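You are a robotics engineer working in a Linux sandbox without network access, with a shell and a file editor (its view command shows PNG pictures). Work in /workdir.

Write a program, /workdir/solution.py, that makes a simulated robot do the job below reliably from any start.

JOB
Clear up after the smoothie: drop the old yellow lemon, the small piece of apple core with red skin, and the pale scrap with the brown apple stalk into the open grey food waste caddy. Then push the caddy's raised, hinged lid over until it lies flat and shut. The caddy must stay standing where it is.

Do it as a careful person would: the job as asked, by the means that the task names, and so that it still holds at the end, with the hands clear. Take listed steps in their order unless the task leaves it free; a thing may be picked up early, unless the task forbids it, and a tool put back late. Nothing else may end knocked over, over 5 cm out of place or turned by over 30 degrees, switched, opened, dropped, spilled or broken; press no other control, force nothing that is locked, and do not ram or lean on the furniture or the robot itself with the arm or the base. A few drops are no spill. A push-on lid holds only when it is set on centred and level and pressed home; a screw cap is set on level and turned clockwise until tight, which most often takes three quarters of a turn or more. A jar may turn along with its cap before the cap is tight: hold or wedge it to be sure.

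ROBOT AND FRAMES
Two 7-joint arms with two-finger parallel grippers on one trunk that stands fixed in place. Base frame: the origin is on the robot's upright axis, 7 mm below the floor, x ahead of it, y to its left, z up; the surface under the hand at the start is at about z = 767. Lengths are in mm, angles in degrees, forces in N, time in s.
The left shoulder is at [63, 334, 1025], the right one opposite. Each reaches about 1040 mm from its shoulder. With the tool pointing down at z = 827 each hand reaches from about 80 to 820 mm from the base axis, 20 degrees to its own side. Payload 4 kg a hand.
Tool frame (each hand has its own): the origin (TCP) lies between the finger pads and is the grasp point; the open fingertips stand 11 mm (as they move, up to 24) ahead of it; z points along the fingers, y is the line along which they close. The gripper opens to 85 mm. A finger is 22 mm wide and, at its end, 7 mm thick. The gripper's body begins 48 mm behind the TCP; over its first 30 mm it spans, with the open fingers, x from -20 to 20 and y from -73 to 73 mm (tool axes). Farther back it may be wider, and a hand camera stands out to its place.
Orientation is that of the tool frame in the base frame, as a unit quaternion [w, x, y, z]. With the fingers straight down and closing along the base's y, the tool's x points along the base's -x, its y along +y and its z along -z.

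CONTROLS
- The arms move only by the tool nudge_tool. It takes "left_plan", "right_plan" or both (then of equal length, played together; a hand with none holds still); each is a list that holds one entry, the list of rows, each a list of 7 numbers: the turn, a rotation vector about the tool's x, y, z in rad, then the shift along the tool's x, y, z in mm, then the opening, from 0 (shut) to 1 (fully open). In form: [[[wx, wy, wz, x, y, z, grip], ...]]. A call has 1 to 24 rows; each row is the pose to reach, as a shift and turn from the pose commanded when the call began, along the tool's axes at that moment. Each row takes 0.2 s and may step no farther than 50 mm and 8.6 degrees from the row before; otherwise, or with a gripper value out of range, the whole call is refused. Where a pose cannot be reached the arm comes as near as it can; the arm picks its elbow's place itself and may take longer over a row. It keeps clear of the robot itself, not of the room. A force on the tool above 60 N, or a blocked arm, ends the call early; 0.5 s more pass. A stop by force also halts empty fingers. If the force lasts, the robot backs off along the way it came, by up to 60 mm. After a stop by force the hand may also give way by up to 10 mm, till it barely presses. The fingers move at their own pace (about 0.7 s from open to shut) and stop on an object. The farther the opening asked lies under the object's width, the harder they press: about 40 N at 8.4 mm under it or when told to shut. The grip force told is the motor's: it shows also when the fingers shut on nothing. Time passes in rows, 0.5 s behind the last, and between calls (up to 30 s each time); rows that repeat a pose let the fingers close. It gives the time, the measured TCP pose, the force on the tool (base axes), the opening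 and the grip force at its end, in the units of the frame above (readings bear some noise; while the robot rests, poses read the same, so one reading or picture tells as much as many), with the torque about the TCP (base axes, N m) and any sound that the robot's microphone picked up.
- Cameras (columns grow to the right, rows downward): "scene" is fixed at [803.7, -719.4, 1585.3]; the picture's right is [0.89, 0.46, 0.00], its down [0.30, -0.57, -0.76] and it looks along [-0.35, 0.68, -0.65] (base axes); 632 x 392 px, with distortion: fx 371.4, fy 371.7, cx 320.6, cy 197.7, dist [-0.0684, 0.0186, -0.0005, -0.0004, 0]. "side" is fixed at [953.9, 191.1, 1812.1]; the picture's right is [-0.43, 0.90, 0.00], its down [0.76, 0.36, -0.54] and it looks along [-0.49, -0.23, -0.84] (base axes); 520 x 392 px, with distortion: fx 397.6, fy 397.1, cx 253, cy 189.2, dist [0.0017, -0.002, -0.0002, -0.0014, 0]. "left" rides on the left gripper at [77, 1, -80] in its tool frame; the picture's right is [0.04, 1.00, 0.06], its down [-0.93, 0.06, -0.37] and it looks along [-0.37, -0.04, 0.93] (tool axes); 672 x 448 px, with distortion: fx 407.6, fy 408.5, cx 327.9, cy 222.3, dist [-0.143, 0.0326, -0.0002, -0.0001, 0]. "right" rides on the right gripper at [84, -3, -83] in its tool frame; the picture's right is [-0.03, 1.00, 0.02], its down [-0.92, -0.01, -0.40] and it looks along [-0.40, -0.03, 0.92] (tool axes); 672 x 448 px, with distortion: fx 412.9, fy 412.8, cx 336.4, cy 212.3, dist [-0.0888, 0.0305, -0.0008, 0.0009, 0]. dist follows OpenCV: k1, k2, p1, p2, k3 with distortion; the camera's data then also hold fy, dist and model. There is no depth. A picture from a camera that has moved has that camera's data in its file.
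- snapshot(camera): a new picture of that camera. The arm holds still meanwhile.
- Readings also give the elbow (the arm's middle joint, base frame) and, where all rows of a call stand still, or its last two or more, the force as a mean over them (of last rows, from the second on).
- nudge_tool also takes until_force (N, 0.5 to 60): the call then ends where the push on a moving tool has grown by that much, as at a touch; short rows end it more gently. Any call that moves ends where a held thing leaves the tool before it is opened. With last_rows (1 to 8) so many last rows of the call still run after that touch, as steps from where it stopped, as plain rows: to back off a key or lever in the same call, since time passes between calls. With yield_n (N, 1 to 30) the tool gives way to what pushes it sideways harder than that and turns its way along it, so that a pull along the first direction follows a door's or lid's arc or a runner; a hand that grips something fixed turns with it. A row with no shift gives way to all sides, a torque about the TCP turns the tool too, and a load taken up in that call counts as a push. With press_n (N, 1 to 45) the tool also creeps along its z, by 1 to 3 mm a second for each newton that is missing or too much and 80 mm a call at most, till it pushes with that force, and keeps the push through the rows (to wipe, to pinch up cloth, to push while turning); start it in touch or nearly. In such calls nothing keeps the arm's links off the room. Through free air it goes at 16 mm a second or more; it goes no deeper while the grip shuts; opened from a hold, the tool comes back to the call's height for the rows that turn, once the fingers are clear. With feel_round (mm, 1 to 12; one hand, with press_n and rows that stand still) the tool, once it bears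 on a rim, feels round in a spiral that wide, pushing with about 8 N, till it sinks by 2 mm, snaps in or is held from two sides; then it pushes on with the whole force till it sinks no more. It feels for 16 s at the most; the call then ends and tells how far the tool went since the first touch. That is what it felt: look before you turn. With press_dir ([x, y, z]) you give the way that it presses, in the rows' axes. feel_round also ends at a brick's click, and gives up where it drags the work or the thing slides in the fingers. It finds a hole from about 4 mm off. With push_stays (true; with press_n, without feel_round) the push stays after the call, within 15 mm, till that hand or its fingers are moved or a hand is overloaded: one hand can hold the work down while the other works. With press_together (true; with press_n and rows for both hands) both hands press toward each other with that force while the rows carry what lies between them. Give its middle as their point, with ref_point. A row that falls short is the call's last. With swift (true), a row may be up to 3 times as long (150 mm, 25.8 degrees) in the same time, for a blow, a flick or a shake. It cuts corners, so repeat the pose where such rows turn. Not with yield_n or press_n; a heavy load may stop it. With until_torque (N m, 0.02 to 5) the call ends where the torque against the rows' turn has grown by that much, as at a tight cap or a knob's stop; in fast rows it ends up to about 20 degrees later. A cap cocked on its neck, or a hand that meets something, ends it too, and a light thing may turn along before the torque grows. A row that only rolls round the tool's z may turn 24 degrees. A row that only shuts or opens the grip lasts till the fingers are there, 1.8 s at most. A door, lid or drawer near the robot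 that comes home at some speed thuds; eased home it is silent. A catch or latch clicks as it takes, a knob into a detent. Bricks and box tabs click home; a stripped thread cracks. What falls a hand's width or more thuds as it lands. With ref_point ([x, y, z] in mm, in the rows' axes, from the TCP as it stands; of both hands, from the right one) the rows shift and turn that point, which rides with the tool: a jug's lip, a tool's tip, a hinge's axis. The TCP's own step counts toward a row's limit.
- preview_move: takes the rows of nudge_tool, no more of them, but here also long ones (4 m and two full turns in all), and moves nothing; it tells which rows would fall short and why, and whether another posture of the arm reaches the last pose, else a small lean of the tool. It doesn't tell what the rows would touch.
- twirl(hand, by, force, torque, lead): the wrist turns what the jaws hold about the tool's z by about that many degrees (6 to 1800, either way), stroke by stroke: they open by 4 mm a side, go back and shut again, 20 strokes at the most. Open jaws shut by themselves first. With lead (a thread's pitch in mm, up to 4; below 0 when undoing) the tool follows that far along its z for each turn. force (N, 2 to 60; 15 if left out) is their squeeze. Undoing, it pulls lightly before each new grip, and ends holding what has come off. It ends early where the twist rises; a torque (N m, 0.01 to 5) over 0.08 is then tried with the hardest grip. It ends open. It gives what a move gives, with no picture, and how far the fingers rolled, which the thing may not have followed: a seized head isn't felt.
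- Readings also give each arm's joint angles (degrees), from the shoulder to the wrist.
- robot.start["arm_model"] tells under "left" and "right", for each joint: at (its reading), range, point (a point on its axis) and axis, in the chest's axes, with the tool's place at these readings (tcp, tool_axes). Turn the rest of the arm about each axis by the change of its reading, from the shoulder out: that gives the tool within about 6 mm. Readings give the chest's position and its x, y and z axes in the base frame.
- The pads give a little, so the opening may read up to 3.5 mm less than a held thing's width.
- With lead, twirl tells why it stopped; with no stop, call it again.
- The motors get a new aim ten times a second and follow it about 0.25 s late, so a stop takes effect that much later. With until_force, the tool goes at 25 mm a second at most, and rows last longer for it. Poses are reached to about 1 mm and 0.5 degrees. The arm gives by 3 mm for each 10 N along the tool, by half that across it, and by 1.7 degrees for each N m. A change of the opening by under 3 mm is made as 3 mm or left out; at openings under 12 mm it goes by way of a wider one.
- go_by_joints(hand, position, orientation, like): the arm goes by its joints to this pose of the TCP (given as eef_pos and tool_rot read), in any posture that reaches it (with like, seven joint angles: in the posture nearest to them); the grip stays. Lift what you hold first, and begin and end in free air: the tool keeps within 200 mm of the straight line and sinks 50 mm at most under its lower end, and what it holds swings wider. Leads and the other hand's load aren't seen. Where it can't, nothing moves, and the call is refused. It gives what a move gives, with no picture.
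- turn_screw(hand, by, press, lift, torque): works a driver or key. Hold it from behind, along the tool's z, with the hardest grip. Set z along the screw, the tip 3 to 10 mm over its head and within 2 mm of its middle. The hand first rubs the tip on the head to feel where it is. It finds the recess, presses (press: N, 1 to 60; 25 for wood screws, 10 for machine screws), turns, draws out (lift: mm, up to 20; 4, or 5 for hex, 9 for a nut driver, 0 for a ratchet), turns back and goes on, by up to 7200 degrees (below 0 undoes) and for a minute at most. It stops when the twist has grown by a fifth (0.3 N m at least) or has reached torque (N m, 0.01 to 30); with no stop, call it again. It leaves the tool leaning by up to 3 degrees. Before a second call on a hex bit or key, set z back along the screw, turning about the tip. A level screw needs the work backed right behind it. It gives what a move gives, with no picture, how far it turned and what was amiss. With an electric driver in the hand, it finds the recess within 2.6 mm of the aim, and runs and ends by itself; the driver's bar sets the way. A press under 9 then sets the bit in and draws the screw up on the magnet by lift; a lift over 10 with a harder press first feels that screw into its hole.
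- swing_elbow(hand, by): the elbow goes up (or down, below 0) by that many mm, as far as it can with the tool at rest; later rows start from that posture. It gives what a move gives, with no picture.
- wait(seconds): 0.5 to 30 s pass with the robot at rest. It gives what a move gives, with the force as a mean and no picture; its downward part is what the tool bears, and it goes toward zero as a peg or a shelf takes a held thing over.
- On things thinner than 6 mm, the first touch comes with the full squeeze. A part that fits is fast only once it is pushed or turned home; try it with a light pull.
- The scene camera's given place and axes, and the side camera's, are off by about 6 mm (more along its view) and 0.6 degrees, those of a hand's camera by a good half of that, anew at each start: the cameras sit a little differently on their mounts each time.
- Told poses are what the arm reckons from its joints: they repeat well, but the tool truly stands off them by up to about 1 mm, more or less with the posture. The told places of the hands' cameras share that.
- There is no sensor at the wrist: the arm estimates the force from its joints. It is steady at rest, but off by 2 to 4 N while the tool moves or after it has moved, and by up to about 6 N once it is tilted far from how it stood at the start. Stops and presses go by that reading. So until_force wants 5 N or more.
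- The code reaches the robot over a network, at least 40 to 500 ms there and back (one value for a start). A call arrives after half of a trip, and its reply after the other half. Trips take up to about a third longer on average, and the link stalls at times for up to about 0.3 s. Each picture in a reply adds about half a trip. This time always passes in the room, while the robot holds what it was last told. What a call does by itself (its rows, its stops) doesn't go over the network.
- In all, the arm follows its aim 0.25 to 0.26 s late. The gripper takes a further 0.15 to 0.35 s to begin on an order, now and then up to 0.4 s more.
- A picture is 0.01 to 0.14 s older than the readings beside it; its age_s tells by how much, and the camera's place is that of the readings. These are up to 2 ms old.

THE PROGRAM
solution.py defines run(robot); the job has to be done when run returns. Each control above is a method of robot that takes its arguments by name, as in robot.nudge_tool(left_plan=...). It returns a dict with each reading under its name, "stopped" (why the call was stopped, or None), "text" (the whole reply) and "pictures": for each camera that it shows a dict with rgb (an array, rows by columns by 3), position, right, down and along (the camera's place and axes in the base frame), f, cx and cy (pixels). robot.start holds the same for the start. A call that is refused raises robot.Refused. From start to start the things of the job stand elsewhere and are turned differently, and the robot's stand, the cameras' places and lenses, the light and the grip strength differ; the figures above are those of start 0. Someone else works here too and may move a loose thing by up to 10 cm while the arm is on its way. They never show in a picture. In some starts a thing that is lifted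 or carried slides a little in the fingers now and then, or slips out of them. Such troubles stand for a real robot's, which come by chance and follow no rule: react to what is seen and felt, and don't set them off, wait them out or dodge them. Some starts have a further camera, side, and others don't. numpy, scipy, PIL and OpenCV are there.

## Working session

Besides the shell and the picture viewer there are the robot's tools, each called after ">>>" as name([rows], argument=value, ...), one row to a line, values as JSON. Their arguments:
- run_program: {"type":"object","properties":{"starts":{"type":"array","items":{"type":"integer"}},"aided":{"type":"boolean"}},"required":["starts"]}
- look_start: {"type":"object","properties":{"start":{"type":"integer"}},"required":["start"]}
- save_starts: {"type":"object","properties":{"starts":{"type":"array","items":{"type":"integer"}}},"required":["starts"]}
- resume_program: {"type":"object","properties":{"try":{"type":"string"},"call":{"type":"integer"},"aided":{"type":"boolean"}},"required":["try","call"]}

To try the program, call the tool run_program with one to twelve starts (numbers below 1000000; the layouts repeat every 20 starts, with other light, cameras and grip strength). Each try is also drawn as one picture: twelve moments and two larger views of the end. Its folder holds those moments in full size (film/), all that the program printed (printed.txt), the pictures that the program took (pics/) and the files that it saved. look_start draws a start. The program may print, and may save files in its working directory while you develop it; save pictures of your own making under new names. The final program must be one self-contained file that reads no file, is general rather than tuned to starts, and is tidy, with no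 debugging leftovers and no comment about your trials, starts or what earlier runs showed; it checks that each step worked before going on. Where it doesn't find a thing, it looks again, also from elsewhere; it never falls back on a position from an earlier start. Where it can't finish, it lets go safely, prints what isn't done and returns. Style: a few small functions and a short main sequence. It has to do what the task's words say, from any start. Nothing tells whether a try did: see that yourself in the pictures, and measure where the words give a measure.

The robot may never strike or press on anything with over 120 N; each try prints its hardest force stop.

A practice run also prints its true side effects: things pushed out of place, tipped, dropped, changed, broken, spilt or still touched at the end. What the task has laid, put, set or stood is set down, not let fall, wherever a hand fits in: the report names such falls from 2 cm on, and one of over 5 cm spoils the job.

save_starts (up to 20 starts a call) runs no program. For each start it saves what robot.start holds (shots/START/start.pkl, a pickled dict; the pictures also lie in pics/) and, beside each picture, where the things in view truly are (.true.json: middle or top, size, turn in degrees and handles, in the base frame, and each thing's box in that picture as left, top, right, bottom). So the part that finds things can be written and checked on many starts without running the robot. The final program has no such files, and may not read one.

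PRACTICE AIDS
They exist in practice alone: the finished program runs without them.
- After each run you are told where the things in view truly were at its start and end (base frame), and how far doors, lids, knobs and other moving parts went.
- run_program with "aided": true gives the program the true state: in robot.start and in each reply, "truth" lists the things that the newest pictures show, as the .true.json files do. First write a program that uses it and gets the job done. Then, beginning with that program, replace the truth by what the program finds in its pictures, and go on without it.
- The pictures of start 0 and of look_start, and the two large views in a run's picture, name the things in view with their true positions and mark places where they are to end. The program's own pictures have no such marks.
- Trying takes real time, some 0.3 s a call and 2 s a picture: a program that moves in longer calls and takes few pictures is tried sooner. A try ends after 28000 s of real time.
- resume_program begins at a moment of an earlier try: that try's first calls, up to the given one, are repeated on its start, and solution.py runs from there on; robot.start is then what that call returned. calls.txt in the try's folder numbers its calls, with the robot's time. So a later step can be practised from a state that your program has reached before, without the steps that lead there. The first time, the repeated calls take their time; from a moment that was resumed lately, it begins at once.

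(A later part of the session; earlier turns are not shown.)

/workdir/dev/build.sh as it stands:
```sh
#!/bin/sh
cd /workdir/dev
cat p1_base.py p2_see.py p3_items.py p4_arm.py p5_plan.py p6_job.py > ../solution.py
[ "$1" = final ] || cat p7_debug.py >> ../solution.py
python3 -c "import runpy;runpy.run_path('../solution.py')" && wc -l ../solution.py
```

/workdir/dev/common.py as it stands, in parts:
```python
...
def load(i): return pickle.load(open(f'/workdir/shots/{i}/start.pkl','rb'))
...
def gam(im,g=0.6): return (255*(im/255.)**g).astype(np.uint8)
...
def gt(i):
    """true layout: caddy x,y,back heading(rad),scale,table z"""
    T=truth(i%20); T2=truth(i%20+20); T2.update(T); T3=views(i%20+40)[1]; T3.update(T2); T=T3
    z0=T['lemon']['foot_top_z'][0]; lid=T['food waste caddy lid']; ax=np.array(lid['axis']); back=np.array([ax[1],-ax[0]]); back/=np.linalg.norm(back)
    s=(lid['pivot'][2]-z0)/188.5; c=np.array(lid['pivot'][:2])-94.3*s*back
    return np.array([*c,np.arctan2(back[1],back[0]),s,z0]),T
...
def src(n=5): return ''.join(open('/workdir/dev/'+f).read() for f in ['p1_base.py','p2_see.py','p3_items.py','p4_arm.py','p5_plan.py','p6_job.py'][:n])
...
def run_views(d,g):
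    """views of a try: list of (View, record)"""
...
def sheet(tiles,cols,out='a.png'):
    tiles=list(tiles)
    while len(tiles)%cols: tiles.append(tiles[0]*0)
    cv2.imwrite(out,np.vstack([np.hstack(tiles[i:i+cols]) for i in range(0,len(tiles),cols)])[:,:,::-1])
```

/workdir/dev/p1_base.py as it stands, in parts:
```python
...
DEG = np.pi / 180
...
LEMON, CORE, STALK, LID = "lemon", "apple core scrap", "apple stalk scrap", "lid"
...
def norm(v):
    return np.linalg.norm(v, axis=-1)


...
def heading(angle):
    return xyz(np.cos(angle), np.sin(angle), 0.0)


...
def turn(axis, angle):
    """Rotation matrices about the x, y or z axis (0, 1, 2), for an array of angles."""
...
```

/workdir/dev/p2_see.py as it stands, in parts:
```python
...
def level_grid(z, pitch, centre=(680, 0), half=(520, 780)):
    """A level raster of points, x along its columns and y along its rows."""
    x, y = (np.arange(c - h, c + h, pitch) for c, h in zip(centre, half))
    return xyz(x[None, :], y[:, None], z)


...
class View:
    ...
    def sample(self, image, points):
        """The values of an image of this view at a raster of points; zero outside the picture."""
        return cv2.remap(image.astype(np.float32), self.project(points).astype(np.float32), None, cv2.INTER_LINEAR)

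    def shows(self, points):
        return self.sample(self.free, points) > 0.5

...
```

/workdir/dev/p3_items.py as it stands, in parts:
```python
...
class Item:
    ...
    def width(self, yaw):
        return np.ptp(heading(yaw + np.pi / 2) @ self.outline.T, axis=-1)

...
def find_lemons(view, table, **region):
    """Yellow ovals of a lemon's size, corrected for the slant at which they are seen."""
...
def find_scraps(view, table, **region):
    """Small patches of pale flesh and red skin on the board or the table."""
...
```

>>> run_program(starts=[119,139,159,179], aided=true)

```text
start 119: the program ran to its end; ended at 2385 s after 1470 calls; force stops 0; side effects: none; picture: runs/030_start119/film.png
truly, at the start (base frame, mm): apple core scrap middle [693.0, 169.0, 763.0], turned -26.0 degrees; caddy top [620.0, -235.0, 754.0], turned -65.0 degrees; apple stalk scrap middle [848.0, 191.0, 762.0], turned -102.0 degrees; lemon middle [401.0, 368.0, 777.0], turned 107.0 degrees; food waste caddy lid middle [702.0, -197.0, 1030.0], turned to 85.0 degrees (shut 0.0, open 108.0)
truly, at the end (base frame, mm): apple core scrap middle [709.0, 96.0, 763.0], turned 92.0 degrees; caddy top [620.0, -235.0, 754.0], turned -65.0 degrees; apple stalk scrap middle [850.0, 189.0, 762.0], turned -111.0 degrees; lemon middle [401.0, 368.0, 777.0], turned 107.0 degrees; food waste caddy lid middle [702.0, -197.0, 1030.0], turned to 85.0 degrees (shut 0.0, open 108.0); apple pip middle [772.0, 191.0, 758.0], turned -86.0 degrees; apple pip middle [785.0, 182.0, 759.0], turned 179.0 degrees; chopping board middle [797.0, 167.0, 754.0], turned 167.0 degrees; apple pip middle [821.0, 143.0, 758.0], turned -146.0 degrees; raspberry middle [593.0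, 349.0, 919.0], turned 170.0 degrees; tall blender cup middle [595.0, 374.0, 870.0], turned 163.0 degrees; apple piece middle [578.0, 351.0, 916.0], turned 124.0 degrees; food waste caddy handle middle [703.0, -196.0, 900.0], turned to -94.0 degrees (shut -94.0, open 94.0); white bowl middle [912.0, -129.0, 788.0], turned -96.0 degrees; apple piece middle [573.0, 373.0, 920.0], turned -92.0 degrees; steel tall-cup rotor middle [1023.0, 3.0, 779.0], turned to -0.0 degrees (shut 0.0, open 360.0)
truly, parts that move: food waste caddy lid turns from 0 (shut) to 108 (open) degrees: 85 at the start, 85 to 85 on the way, 85 at the end; food waste caddy handle turns from -94 (shut) to 94 (open) degrees: -94 at the start, -94 to -94 on the way, -94 at the end; steel tall-cup rotor turns from 0 (shut) to 360 (open) degrees: -0 at the start, -0 to -0 on the way, -0 at the end
clock 2385 real 3432 cpu 78 pics 155

start 139: the program ran to its end; ended at 2532 s after 1593 calls; force stops 0; side effects: none; picture: runs/030_start139/film.png
truly, at the start (base frame, mm): apple core scrap middle [693.0, 169.0, 763.0], turned -26.0 degrees; apple stalk scrap middle [848.0, 191.0, 762.0], turned -102.0 degrees; lemon middle [401.0, 368.0, 777.0], turned 107.0 degrees; food waste caddy lid middle [702.0, -197.0, 1030.0], turned to 85.0 degrees (shut 0.0, open 108.0)
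truly, at the end (base frame, mm): 
truly, parts that move: food waste caddy lid turns from 0 (shut) to 108 (open) degrees: 85 at the start, 85 to 85 on the way, 85 at the end; food waste caddy handle turns from -94 (shut) to 94 (open) degrees: -94 at the start, -94 to -94 on the way, -94 at the end; steel tall-cup rotor turns from 0 (shut) to 360 (open) degrees: -0 at the start, -0 to -0 on the way, 0 at the end
Traceback (most recent call last):
  File "solution.py", line 1273, in run
    try: _run(_spy)
         ~~~~^^^^^^
  File "solution.py", line 1217, in run
    if norm(home - t['centre']) > 35 or t['tilt'] > 10: t = normalise(t, 0)
                   ~^^^^^^^^^^
TypeError: 'NoneType' object is not subscriptable

clock 2532 real 3513 cpu 91 pics 143

start 159: the program ran to its end; ended at 2348 s after 1470 calls; force stops 0; side effects: none; picture: runs/030_start159/film.png
truly, at the start (base frame, mm): apple core scrap middle [693.0, 169.0, 763.0], turned -26.0 degrees; caddy top [620.0, -235.0, 754.0], turned -65.0 degrees; apple stalk scrap middle [848.0, 191.0, 762.0], turned -102.0 degrees; lemon middle [401.0, 368.0, 777.0], turned 107.0 degrees; food waste caddy lid middle [702.0, -197.0, 1030.0], turned to 85.0 degrees (shut 0.0, open 108.0); apple piece middle [578.0, 351.0, 916.0], turned 124.0 degrees
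truly, at the end (base frame, mm): apple core scrap middle [700.0, 101.0, 763.0], turned 80.0 degrees; caddy top [620.0, -235.0, 754.0], turned -65.0 degrees; apple stalk scrap middle [866.0, 189.0, 762.0], turned -107.0 degrees; lemon middle [401.0, 368.0, 777.0], turned 107.0 degrees; food waste caddy lid middle [702.0, -197.0, 1030.0], turned to 85.0 degrees (shut 0.0, open 108.0); apple pip middle [789.0, 189.0, 758.0], turned -85.0 degrees; apple pip middle [802.0, 180.0, 759.0], turned -180.0 degrees; chopping board middle [816.0, 166.0, 754.0], turned 168.0 degrees; apple pip middle [839.0, 143.0, 758.0], turned -145.0 degrees; apple pip middle [883.0, 144.0, 758.0], turned -25.0 degrees; apple pip middle [872.0, 255.0, 758.0], turned -140.0 degrees; apple pip middle [943.0, 162.0, 758.0], turned -137.0 degrees; raspberry middle [593.0, 349.0, 919.0], turned 170.0 degrees; apple piece middle [612.0, 357.0, 926.0], turned 49.0 degrees; tall blender cup middle [595.0, 374.0, 870.0], turned 163.0 degrees; apple piece middle [578.0, 351.0, 916.0], turned 124.0 degrees
truly, parts that move: food waste caddy lid turns from 0 (shut) to 108 (open) degrees: 85 at the start, 85 to 85 on the way, 85 at the end; food waste caddy handle turns from -94 (shut) to 94 (open) degrees: -94 at the start, -94 to -94 on the way, -94 at the end; steel tall-cup rotor turns from 0 (shut) to 360 (open) degrees: -0 at the start, -0 to -0 on the way, -0 at the end
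clock 2347 real 3411 cpu 100 pics 155

start 179: the program ran to its end; ended at 2558 s after 1603 calls; force stops 0; side effects: none; picture: runs/030_start179/film.png
truly, at the start (base frame, mm): apple core scrap middle [693.0, 169.0, 763.0], turned -26.0 degrees; apple stalk scrap middle [848.0, 191.0, 762.0], turned -102.0 degrees; lemon middle [401.0, 368.0, 777.0], turned 107.0 degrees; food waste caddy lid middle [702.0, -197.0, 1030.0], turned to 85.0 degrees (shut 0.0, open 108.0)
truly, at the end (base frame, mm): apple core scrap middle [718.0, 91.0, 763.0], turned 90.0 degrees; apple stalk scrap middle [866.0, 177.0, 762.0], turned -107.0 degrees; lemon middle [401.0, 368.0, 777.0], turned 107.0 degrees; food waste caddy lid middle [702.0, -197.0, 1030.0], turned to 85.0 degrees (shut 0.0, open 108.0); apple pip middle [790.0, 175.0, 758.0], turned -83.0 degrees; apple pip middle [802.0, 168.0, 759.0], turned -178.0 degrees; chopping board middle [817.0, 153.0, 754.0], turned 170.0 degrees; apple pip middle [840.0, 131.0, 758.0], turned -143.0 degrees; apple pip middle [884.0, 133.0, 758.0], turned -23.0 degrees; apple pip middle [870.0, 244.0, 758.0], turned -138.0 degrees; raspberry middle [593.0, 349.0, 919.0], turned 170.0 degrees; apple piece middle [612.0, 357.0, 926.0], turned 49.0 degrees; food waste caddy handle middle [703.0, -196.0, 900.0], turned to -94.0 degrees (shut -94.0, open 94.0); tall blender cup middle [595.0, 374.0, 870.0], turned 163.0 degrees; white bowl middle [912.0, -129.0, 788.0], turned -96.0 degrees; apple piece middle [578.0, 351.0, 916.0], turned 124.0 degrees
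truly, parts that move: food waste caddy lid turns from 0 (shut) to 108 (open) degrees: 85 at the start, 85 to 85 on the way, 85 at the end; food waste caddy handle turns from -94 (shut) to 94 (open) degrees: -94 at the start, -94 to -94 on the way, -94 at the end; steel tall-cup rotor turns from 0 (shut) to 360 (open) degrees: -0 at the start, -0 to -0 on the way, -0 at the end
clock 2558 real 3743 cpu 103 pics 155
```

```bash
cd /workdir/dev && ./build.sh && cat > t_map.py <<'E'
from common import *
R=[]
for f in sorted(glob.glob('/workdir/runs/030_*/x.pkl')):
    r=pickle.load(open(f,'rb')); print(f,len(r),np.round(np.median([x['d'] for x in r],0),1)); R+=r
im=np.full((3*230,1500,3),255,np.uint8)
for j,p in enumerate((25,35,45)):
    for a in range(0,361,20): cv2.line(im,(30+a*4,j*230+10),(30+a*4,j*230+210),(220,220,220)); cv2.putText(im,str(a),(20+a*4,j*230+225),0,.4,0)
    for a in range(-8,9,4): cv2.line(im,(30,j*230+110-a*12),(1470,j*230+110-a*12),(220,220,220)); cv2.putText(im,str(a),(2,j*230+114-a*12),0,.4,0)
    n=0;k=0
    for x in R:
        if x['pitch']!=p or x['t']['tilt']>10: continue
        rel=(np.degrees(x['yaw'])-x['t']['yaw'])%360; h=x['held']
        ok=h and h[2] and h[1]>3 and h[2]['centre'][2]-x['t']['centre'][2]>5
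        good=ok and h[2]['tilt']<8 and x['seq'] and x['seq'][-1][0]-h[0]<1.2
        col=(0,170,0) if good else (240,170,0) if ok else (220,0,0)
        c=(int(30+rel*4),int(j*230+110-x['along']*12)); cv2.circle(im,c,6,col,-1 if x['d'][2]<2 else 2); n+=1;k+=bool(ok)
        if ok: cv2.putText(im,'%.0f'%h[0],(c[0]+6,c[1]+4),0,.35,0)
    print(p,n,k)
sheet([im],1)
E
python3 t_map.py
```

```text
1229 ../solution.py
/workdir/runs/030_start119/x.pkl 72 [ 0.2 -0.1 -1.7]
/workdir/runs/030_start139/x.pkl 60 [ 0.1 -0.1 -1.3]
/workdir/runs/030_start159/x.pkl 72 [ 0.2 -0.1 -2.1]
/workdir/runs/030_start179/x.pkl 72 [ 0.1 -0.1 -1.7]
25 74 36
35 94 48
45 107 59
```

View /workdir/dev/a.png

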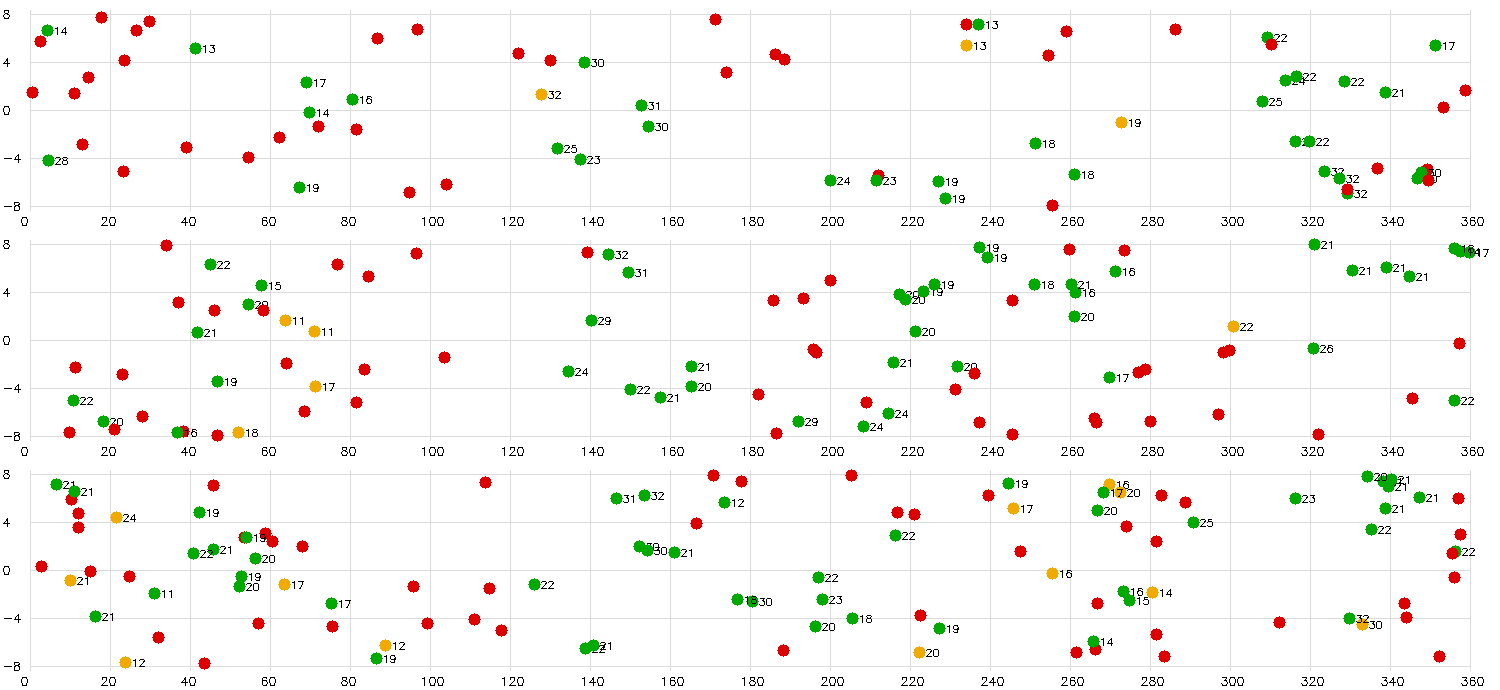

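```bash
cd /workdir/dev && cat > t1.py <<'E'
from common import *
exec(src(5))
rows=[]
for d in ('030_start119','030_start139','030_start159','030_start179'):
    V=run_views(d,globals()); R=pickle.load(open(f'/workdir/runs/{d}/x.pkl','rb')); e=[]
    for x in R:
        v,r=V[x['pic']]; t=x['t']
        if r['cam']!='left' or t['tilt']>5: continue
        f=[i for i in find_scraps(v,750,centre=t['centre'][:2],half=(100,100)) if norm(i.spot[:2]-t['centre'][:2])<20]
        if not f: print('miss',d,x['pic']); continue
        i=f[0]; o=(i.spot-t['centre'])@turn(2,(t['yaw']-30)*DEG)
        e.append([o[0],o[1],(i.axis/DEG-t['yaw'])%180,i.area,i.width(i.axis),i.width(i.axis+np.pi/2),*( (i.spot-t['centre']-6*heading((t['yaw']-30)*DEG))@turn(2,x['yaw']))[:2]])
        x['item']=dict(vars(i)); rows.append(x)
    e=np.array(e); print(d,len(e),e.mean(0).round(1),e.std(0).round(1),e[:,3].min())
pickle.dump(rows,open('core_trials.pkl','wb'))
E
python3 t1.py
```

```text
miss 030_start119 44
miss 030_start119 46
miss 030_start119 81
miss 030_start119 92
miss 030_start119 94
miss 030_start119 112
miss 030_start119 125
miss 030_start119 128
miss 030_start119 152
030_start119 63 [ 4.30e+00 -1.40e+00  5.80e+01  4.46e+02  2.02e+01  2.96e+01  4.00e-01
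  9.00e-01] [ 1.3  1.4  5.9 18.3  0.8  0.9  1.9  2. ] 395.0
miss 030_start139 14
miss 030_start139 16
miss 030_start139 21
miss 030_start139 28
miss 030_start139 30
miss 030_start139 38
miss 030_start139 54
miss 030_start139 58
miss 030_start139 63
miss 030_start139 86
miss 030_start139 101
miss 030_start139 106
miss 030_start139 110
miss 030_start139 112
miss 030_start139 120
miss 030_start139 124
miss 030_start139 125
miss 030_start139 127
030_start139 41 [  4.5  -2.1  58.  439.8  19.9  29.9   1.2   0.9] [ 1.   1.2  5.3 26.4  1.3  1.1  2.   1.7] 354.0
miss 030_start159 61
miss 030_start159 72
miss 030_start159 82
miss 030_start159 97
030_start159 68 [  4.4  -2.1  58.1 447.9  20.5  29.3   0.9  -0.7] [ 0.9  1.2  6.2 13.9  0.7  0.8  2.2  1.7] 416.0
miss 030_start179 145
030_start179 71 [ 4.300e+00 -1.800e+00  5.820e+01  4.477e+02  2.040e+01  2.960e+01
  1.200e+00  2.000e-01] [ 1.   1.5  5.5 18.3  0.7  1.   2.   1.9] 395.0
```

```bash
cd /workdir/dev && cat > t1.py <<'E'
from common import *
exec(src(5))
tiles=[]
for d,ks in (('030_start119',(44,46,81,92)),('030_start139',(14,16,21,28,30,38,54,58)),('030_start159',(61,72))):
    V=run_views(d,globals())
    for k in ks:
        v,r=V[k]; t=r['truth'][CORE]
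        g=level_grid(761,0.6,t['centre'][:2],(60,60))
        im=gam(np.clip(v.sample(v.rgb,g),0,255).astype(np.uint8),.7); im[~v.shows(g),0]=200
        tiles.append(im)
sheet(tiles,7)
E
python3 t1.py
```

```text
(no output)
```

View /workdir/dev/a.png

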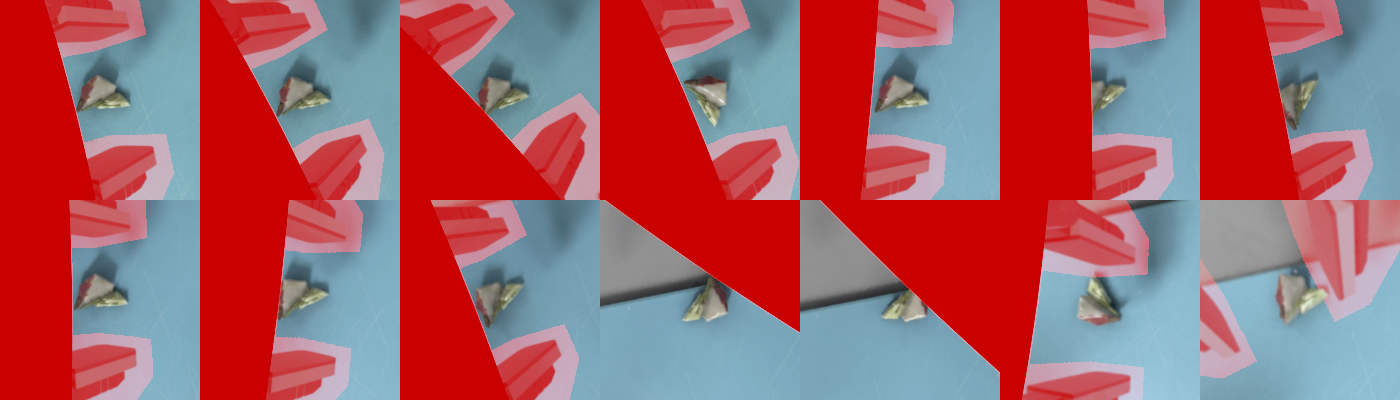

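```bash
cd /workdir/dev && cat ../runs/029_start101/printed.txt; cat > t1.py <<'E'
from common import *
R=[x for f in sorted(glob.glob('/workdir/runs/030_*/x.pkl')) for x in pickle.load(open(f,'rb'))]
H=[x for x in R if x['held'] and x['held'][2] and x['seq']]
ok=[x for x in H if x['held'][1]>3 and x['held'][2]['centre'][2]-x['t']['centre'][2]>5]
print(len(R),len(H),len(ok))
print('creep',np.round(sorted(x['seq'][-1][0]-x['held'][0] for x in ok),1)[::-1][:40])
print('force',np.percentile([x['held'][1] for x in ok],[0,5,25,50,75,95,100]))
print('lost',[(x['seq'][-1],x['held'][:2],round(x['rise'],1)) for x in H if not any(x is y for y in ok)])
E
python3 t1.py | sed 's/np.float64//g'
```

```text
61 63.2/0 60.5/0 60.5/0 | 60.5 62.3/0 62.3/0 62.3/0 | 60 62.3/0 59.2/0 59.2/0 | 59.5 61.1/0 61.1/0 61.1/0 | 59 61.7/1 58.3/1 58.3/1 | 58.5 60.5/0 60.5/0 60.5/0 | 58 59.5/0 59.5/0 59.5/0 | 57.5 59.5/0 59.2/0 59.5/0 | 57.5 59.5/0 59.5/0 59.2/0 | 57.5 59.2/0 59.2/0 59.2/0 | 57.5 59.2/0 59.2/0 59.2/0 | 57.4 59.5/0 57.4/5 57.4/5 | 57.4 58.9/0 58.9/0 58.9/0 | 57.4 58.9/0 58.9/0 58.9/0 | 57.4 58.9/0 58.9/0 58.9/0 | 57.3 59.2/0 58.9/0 58.9/0 | 57.3 59.2/0 59.2/0 59.2/0 | 57.3 59.2/0 59.2/0 59.2/0 | 57.3 59.2/0 59.2/0 59.2/1 | 57.3 59.2/0 59.2/0 58.9/0 | 57.3 58.9/0 58.9/0 58.9/0 | 
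61 60.1/0 | 60.5 62.0/0 | 60 62.0/0 | 59.5 58.9/0 | 59 60.8/0 | 58.5 58.3/1 | 58 57.7/3 | 57.5 57.7/4 | 57.5 57.7/4 | 57.5 59.2/0 | 57.5 57.7/5 | 276 228 143
creep [2.5 2.1 2.  2.  1.6 1.6 1.5 1.3 1.3 1.3 1.2 1.2 1.2 1.2 1.1 1.1 1.1 1.1
 1.  1.  0.8 0.8 0.8 0.8 0.8 0.8 0.8 0.8 0.7 0.7 0.7 0.7 0.7 0.7 0.7 0.7
 0.7 0.7 0.7 0.6]
force [ 3.4   4.32  6.8   9.   12.2  20.43 24.6 ]
lost [((16.4, 10.6), (13.3, 0.1), (2.3)), ((15.2, 6.5), (12.7, 0.0), (2.0)), ((17.2, 15.4), (13.3, 0.0), (2.0)), ((22.8, 12.8), (19.6, 0.2), (2.3)), ((30.4, 7.6), (27.9, 0.1), (1.5)), ((18.5, 7.7), (16.0, 0.0), (2.4)), ((26.0, 9.4), (23.1, 0.1), (2.7)), ((24.1, 9.6), (22.0, 2.3), (2.4)), ((18.5, 6.7), (16.8, 1.8), (2.0)), ((17.2, 11.3), (14.0, 0.0), (2.6)), ((26.4, 11.6), (23.7, 0.4), (2.5)), ((24.1, 10.1), (21.6, 0.9), (3.5)), ((21.6, 7.6), (19.2, 0.4), (2.3)), ((17.2, 6.6), (15.6, 0.2), (2.9)), ((31.2, 11.4), (28.3, 0.0), (2.0)), ((22.4, 9.9), (20.4, 2.2), (2.1)), ((20.0, 9.6), (18.5, 2.1), (2.3)), ((26.0, 15.7), (22.0, 0.0), (2.3)), ((23.1, 6.6), (21.6, 1.6), (2.2)), ((20.8, 16.9), (16.8, 0.0), (4.0)), ((29.6, 17.1), (25.2, 0.0), (1.8)), ((25.6, 7.0), (23.7, 0.1), (4.9)), ((14.8, 16.7), (10.4, 0.0), (2.1)), ((24.8, 6.6), (22.8, 0.1), (1.7)), ((19.6, 16.1), (15.2, 0.0), (2.2)), ((15.2, 12.0), (13.3, 2.9), (2.5)), ((11.5, 6.0), (11.5, 4.6), (5.2)), ((15.1, 12.1), (13.2, 0.0), (1.9)), ((15.6, 10.2), (16.1, 0.0), (3.7)), ((24.8, 9.6), (22.3, 0.1), (2.0)), ((26.4, 8.3), (27.1, 0.0), (2.5)), ((24.0, 6.9), (25.2, 0.2), (3.2)), ((16.1, 16.0), (13.2, 0.0), (2.7)), ((18.4, 65.9), (17.6, 0.0), (2.9)), ((13.7, 8.0), (11.5, 0.1), (2.2)), ((24.4, 7.0), (25.6, 0.1), (2.6)), ((13.7, 16.9), (11.2, 0.0), (2.7)), ((12.0, 15.2), (8.8, 0.0), (5.7)), ((20.8, 6.2), (19.6, 0.0), (2.0)), ((16.1, 20.6), (11.5, 0.0), (2.2)),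 ((20.4, 11.3), (21.1, 0.2), (3.0)), ((12.8, 12.2), (10.0, 0.1), (2.6)), ((18.4, 21.0), (13.9, 0.0), (2.4)), ((16.3, 8.6), (14.4, 0.1), (3.4)), ((19.2, 20.0), (14.8, 0.1), (2.7)), ((12.8, 11.7), (10.3, 0.0), (3.2)), ((12.8, 20.5), (10.0, 0.2), (3.0)), ((13.2, 12.2), (13.2, 0.0), (2.8)), ((22.5, 6.1), (21.2, 2.7), (2.2)), ((21.5, 29.7), (20.8, 0.0), (1.9)), ((22.0, 6.1), (19.5, 0.2), (1.8)), ((26.5, 8.1), (23.5, 0.0), (1.4)), ((20.0, 7.9), (17.2, 1.6), (2.5)), ((24.8, 8.8), (21.5, 0.0), (2.2)), ((24.0, 6.1), (22.0, 0.1), (2.3)), ((20.5, 6.4), (22.8, 0.0), (2.2)), ((26.8, 7.7), (23.5, 0.0), (1.8)), ((18.0, 17.6), (14.0, 0.1), (2.4)), ((26.8, 7.6), (24.0, 0.1), (1.7)), ((26.8, 12.0), (23.5, 0.0), (2.7)), ((19.1, 9.3), (16.9, 0.0), (2.5)), ((18.7, 8.0), (17.3, 0.1), (2.4)), ((11.9, 6.9), (10.4, 0.1), (3.6)), ((26.3, 11.8), (24.1, 0.1), (2.5)), ((20.5, 7.2), (18.4, 0.0), (2.6)), ((19.1, 15.6), (15.5, 0.0), (2.9)), ((23.0, 7.3), (21.2, 0.0), (3.5)), ((18.7, 14.2), (16.6, 2.0), (2.5)), ((20.9, 6.9), (19.4, 1.5), (2.3)), ((18.4, 10.9), (15.5, 0.0), (2.0)), ((14.4, 15.9), (10.8, 0.0), (2.7)), ((10.4, 64.3), (10.1, 0.1), (4.9)), ((18.7, 8.9), (16.9, 0.1), (5.1)), ((18.0, 11.1), (19.1, 0.1), (2.1)), ((15.5, 21.4), (11.2, 0.0), (2.7)), ((23.0, 9.8), (20.9, 0.1), (2.6)), ((15.8, 22.5), (11.5, 0.0), (3.1)), ((13.0, 5.1), (11.9, 2.3), (2.4)), ((15.8, 6.7), (14.4, 0.0), (4.8)), ((22.3, 6.8), (21.2, 0.1), (2.7)), ((17.3, 9.4), (15.1, 0.2), (2.4)), ((20.9, 11.8), (17.6, 0.2), (2.4)), ((20.9, 16.1), (17.3, 0.1), (2.0)), ((22.0, 7.9), (20.5, 0.0), (2.3)), ((18.0, 7.2), (16.6, 0.0), (1.8))]
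```

```bash
cd /workdir/dev && cat > t1.py <<'E'
from common import *
exec(src(5))
np.set_printoptions(suppress=True,precision=1)
tiles=[]
for d in ('009_start60','009_start61','012_start100','012_start101','012_start104','012_start106'):
    try: V=run_views(d,globals())
    except Exception as e: print(d,e); continue
    g,T=gt(int(d.split('start')[1])); t=T[LEMON]; n=0
    for k,(v,r) in enumerate(V):
        if 'sight_near' in r['where'] and n<2:
            f=[i for i in find_lemons(v,g[4],centre=t['centre'][:2],half=(100,100))]
            if not f: continue
            i=f[0]; n+=1
            print(d,k,'err(long,short)',((i.spot-t['centre'])@turn(2,i.axis))[:2],'axis',round((i.axis/DEG-t['yaw']+45)%90-45),'w,l %.1f %.1f'%(i.width(i.axis),i.width(i.axis+np.pi/2)),t['size'],t['centre'][2]-g[4],'cam',(v.position-t['centre'])@turn(2,i.axis))
            G=level_grid(g[4]+28,0.6,t['centre'][:2],(66,66)); im=gam(np.clip(v.sample(v.rgb,G),0,255).astype(np.uint8),.7).copy()
            yellow = (v.yellowness > 0.6) & (v.redness > -0.15) & (v.redness < 0.6)
            m=(v.sample(yellow,G)>.5).astype(np.uint8); cv2.drawContours(im,cv2.findContours(m,cv2.RETR_LIST,1)[0],-1,(255,0,0))
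            cv2.polylines(im,[(((i.spot+i.outline)-G[0,0])[:,:2]/.6).astype(np.int32)],True,(0,0,255)); tiles.append(im)
sheet(tiles,6)
E
python3 t1.py
```

```text
012_start100 7 err(long,short) [-3.6  0.4] axis -2 w,l 55.9 71.1 [81.0, 56.0, 55.0] 27.0 cam [-78.3  -3.2 206.9]
012_start100 8 err(long,short) [-3.5  0.1] axis -2 w,l 56.1 70.3 [81.0, 56.0, 55.0] 27.0 cam [-77.8  -2.1 151.8]
012_start101 7 err(long,short) [5.  0.7] axis -2 w,l 59.2 75.3 [86.0, 59.0, 58.0] 29.0 cam [ 86.2  12.  228.6]
012_start101 8 err(long,short) [3.5 0. ] axis -2 w,l 59.1 75.3 [86.0, 59.0, 58.0] 29.0 cam [ 86.5   5.9 171.6]
012_start104 7 err(long,short) [-3.3  1. ] axis -3 w,l 59.6 86.1 [86.0, 59.0, 58.0] 29.0 cam [ 71.4  10.3 207.6]
012_start104 8 err(long,short) [-4.9  0.8] axis -3 w,l 59.9 87.3 [86.0, 59.0, 58.0] 29.0 cam [ 73.2   7.8 152.4]
012_start106 7 err(long,short) [-4.6  0.7] axis -1 w,l 54.3 79.6 [79.0, 54.0, 53.0] 27.0 cam [164.1  51.6 155.7]
012_start106 8 err(long,short) [-7.6 -0.4] axis -6 w,l 54.8 75.2 [79.0, 54.0, 53.0] 27.0 cam [143.8  41.1 108.8]
```

View /workdir/dev/a.png

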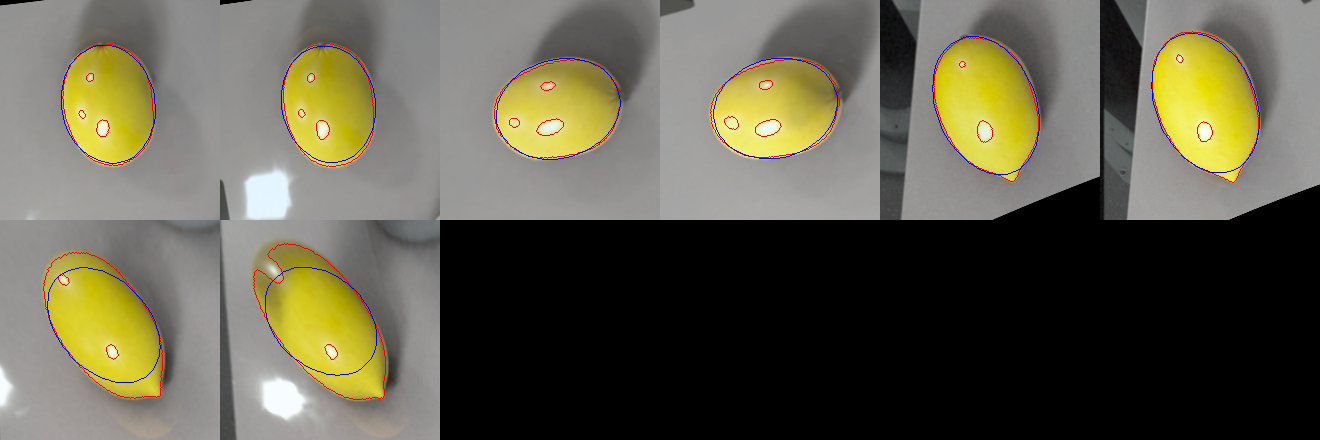

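```bash
cd /workdir/dev && for d in 012_start100 012_start101 012_start106; do echo $d; ./lg $d 1 9999 150 | awk '/sight_near \(.talk/{f=1} f && /grip_gently|pick_up>go|drop /' | head -9; done; ./lg 012_start104 1 9999 170 | tail -8
```

```text
012_start100
237 l pick_up>grip_gently>set_grip [674.6, 101.7, 797.9]  f [0, 0, 0] o 13.9 0.1
238 l pick_up>grip_gently>set_grip [673.8, 102.2, 797.8]  f [0, 0, 0] o 10.0 0.5
240 l pick_up>grip_gently>set_grip [673.7, 101.7, 797.8]  f [-1, 0, 1] o 9.2 35.6
242 l pick_up>go [673.9, 102.5, 806.9]  f [-1, 0, 0] o 9.2 34.8
244 l pick_up>go [674.0, 101.3, 828.8]  f [-1, 0, -1] o 9.2 35.1
   # plan_drop ('left', ('1.35', 'tilt', 16, [468.0, -247.0, 934.0], [-59, 50, 0, 32, 9, 85, 134]))
268 l drop [468.4, -246.9, 933.6]  f [-1, 0, 0] o 9.2 35.3
272 l drop [467.5, -246.5, 1039.3]  f [0, 0, 0] o 50.0 0.0
012_start101
230 l pick_up>grip_gently>set_grip [753.1, 396.3, 788.4]  f [2, 3, 3] o 12.1 0.1
231 l pick_up>grip_gently>set_grip [753.0, 396.7, 788.4]  f [0, 3, 5] o 9.3 2.3
232 l pick_up>grip_gently>set_grip [752.9, 397.4, 788.3]  f [1, 3, 4] o 8.7 50.9
234 l pick_up>go [752.5, 396.4, 797.0]  f [0, 3, -1] o 8.7 51.1
236 l pick_up>go [751.9, 396.4, 821.4]  f [-1, 2, 0] o 8.7 51.8
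   # plan_drop ('left', ('1.90', 'tilt', 24, [608.0, -236.0, 935.0], [-46, 56, 0, 27, 0, 73, 165]))
257 l drop [608.3, -235.8, 934.5]  f [0, 3, 3] o 8.7 50.3
260 l drop [608.4, -236.3, 1012.8]  f [-1, 3, 0] o 49.6 0.0
012_start106
999 l pick_up>grip_gently>set_grip [990.1, 129.0, 779.9]  f [1, 0, 1] o 14.0 0.0
1001 l pick_up>grip_gently>set_grip [990.4, 128.8, 780.0]  f [1, 1, 2] o 10.8 0.1
1002 l pick_up>grip_gently>set_grip [990.0, 129.6, 779.9]  f [0, 1, 1] o 8.5 3.9
1004 l pick_up>grip_gently>set_grip [989.6, 129.2, 779.9]  f [0, 1, 2] o 8.5 30.9
1006 l pick_up>go [989.6, 128.7, 788.1]  f [0, 1, 0] o 8.5 30.9
1008 l pick_up>go [976.1, 128.3, 810.2]  f [0, 0, -1] o 8.5 31.5
   # plan_drop ('left', ('4.21', 'tilt', 48, [594.0, -332.0, 950.0], [-62, 57, 0, 35, 37, 55, -56]))
   # plan_drop ('right', ('1.32', 'tilt', 8, [623.0, -342.0, 929.0], [-5, 33, 0, 62, 7, 81, 80]))
   # plan_drop ('left', ('4.20', 'tilt', 48, [593.0, -332.0, 950.0], [-62, 57, 0, 35, 38, 55, -56]))
232 l search>withdraw>move_to [298.5, 594.9, 1152.1] dq4 f [2, -2, 0] o 85.2 0.1
234 l search>withdraw>move_to [399.7, 539.5, 1340.3] dq3 f [1, -3, 1] o 85.2 0.1
239 l search>aim_at>approach>move_to [288.4, 448.1, 1164.3] dq0 f [2, -2, 3] o 85.2 0.1
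239.0 search>aim_at>approach>move_to REFUSED it found no way there; nothing moved
243 l search>aim_at>approach>move_to [164.6, 367.8, 1041.2]  f [1, -2, 2] o 85.2 0.0 left hand out of reach, approached as far as the arm can: row 17 (row 17: the arm wou
244 l search>aim_at>approach>go [164.5, 368.0, 1041.2]  f [1, -2, 2] o 85.2 0.1 left hand out of reach, approached as far as the arm can: row 1 (row 1: the arm would meet
248 l let_go>withdraw>move_to [312.0, 465.7, 1191.7] dq3 f [1, -3, 1] o 85.2 0.1
251 l let_go>withdraw>move_to [400.0, 539.8, 1339.8] dq1 f [1, -3, 0] o 85.2 0.1
```

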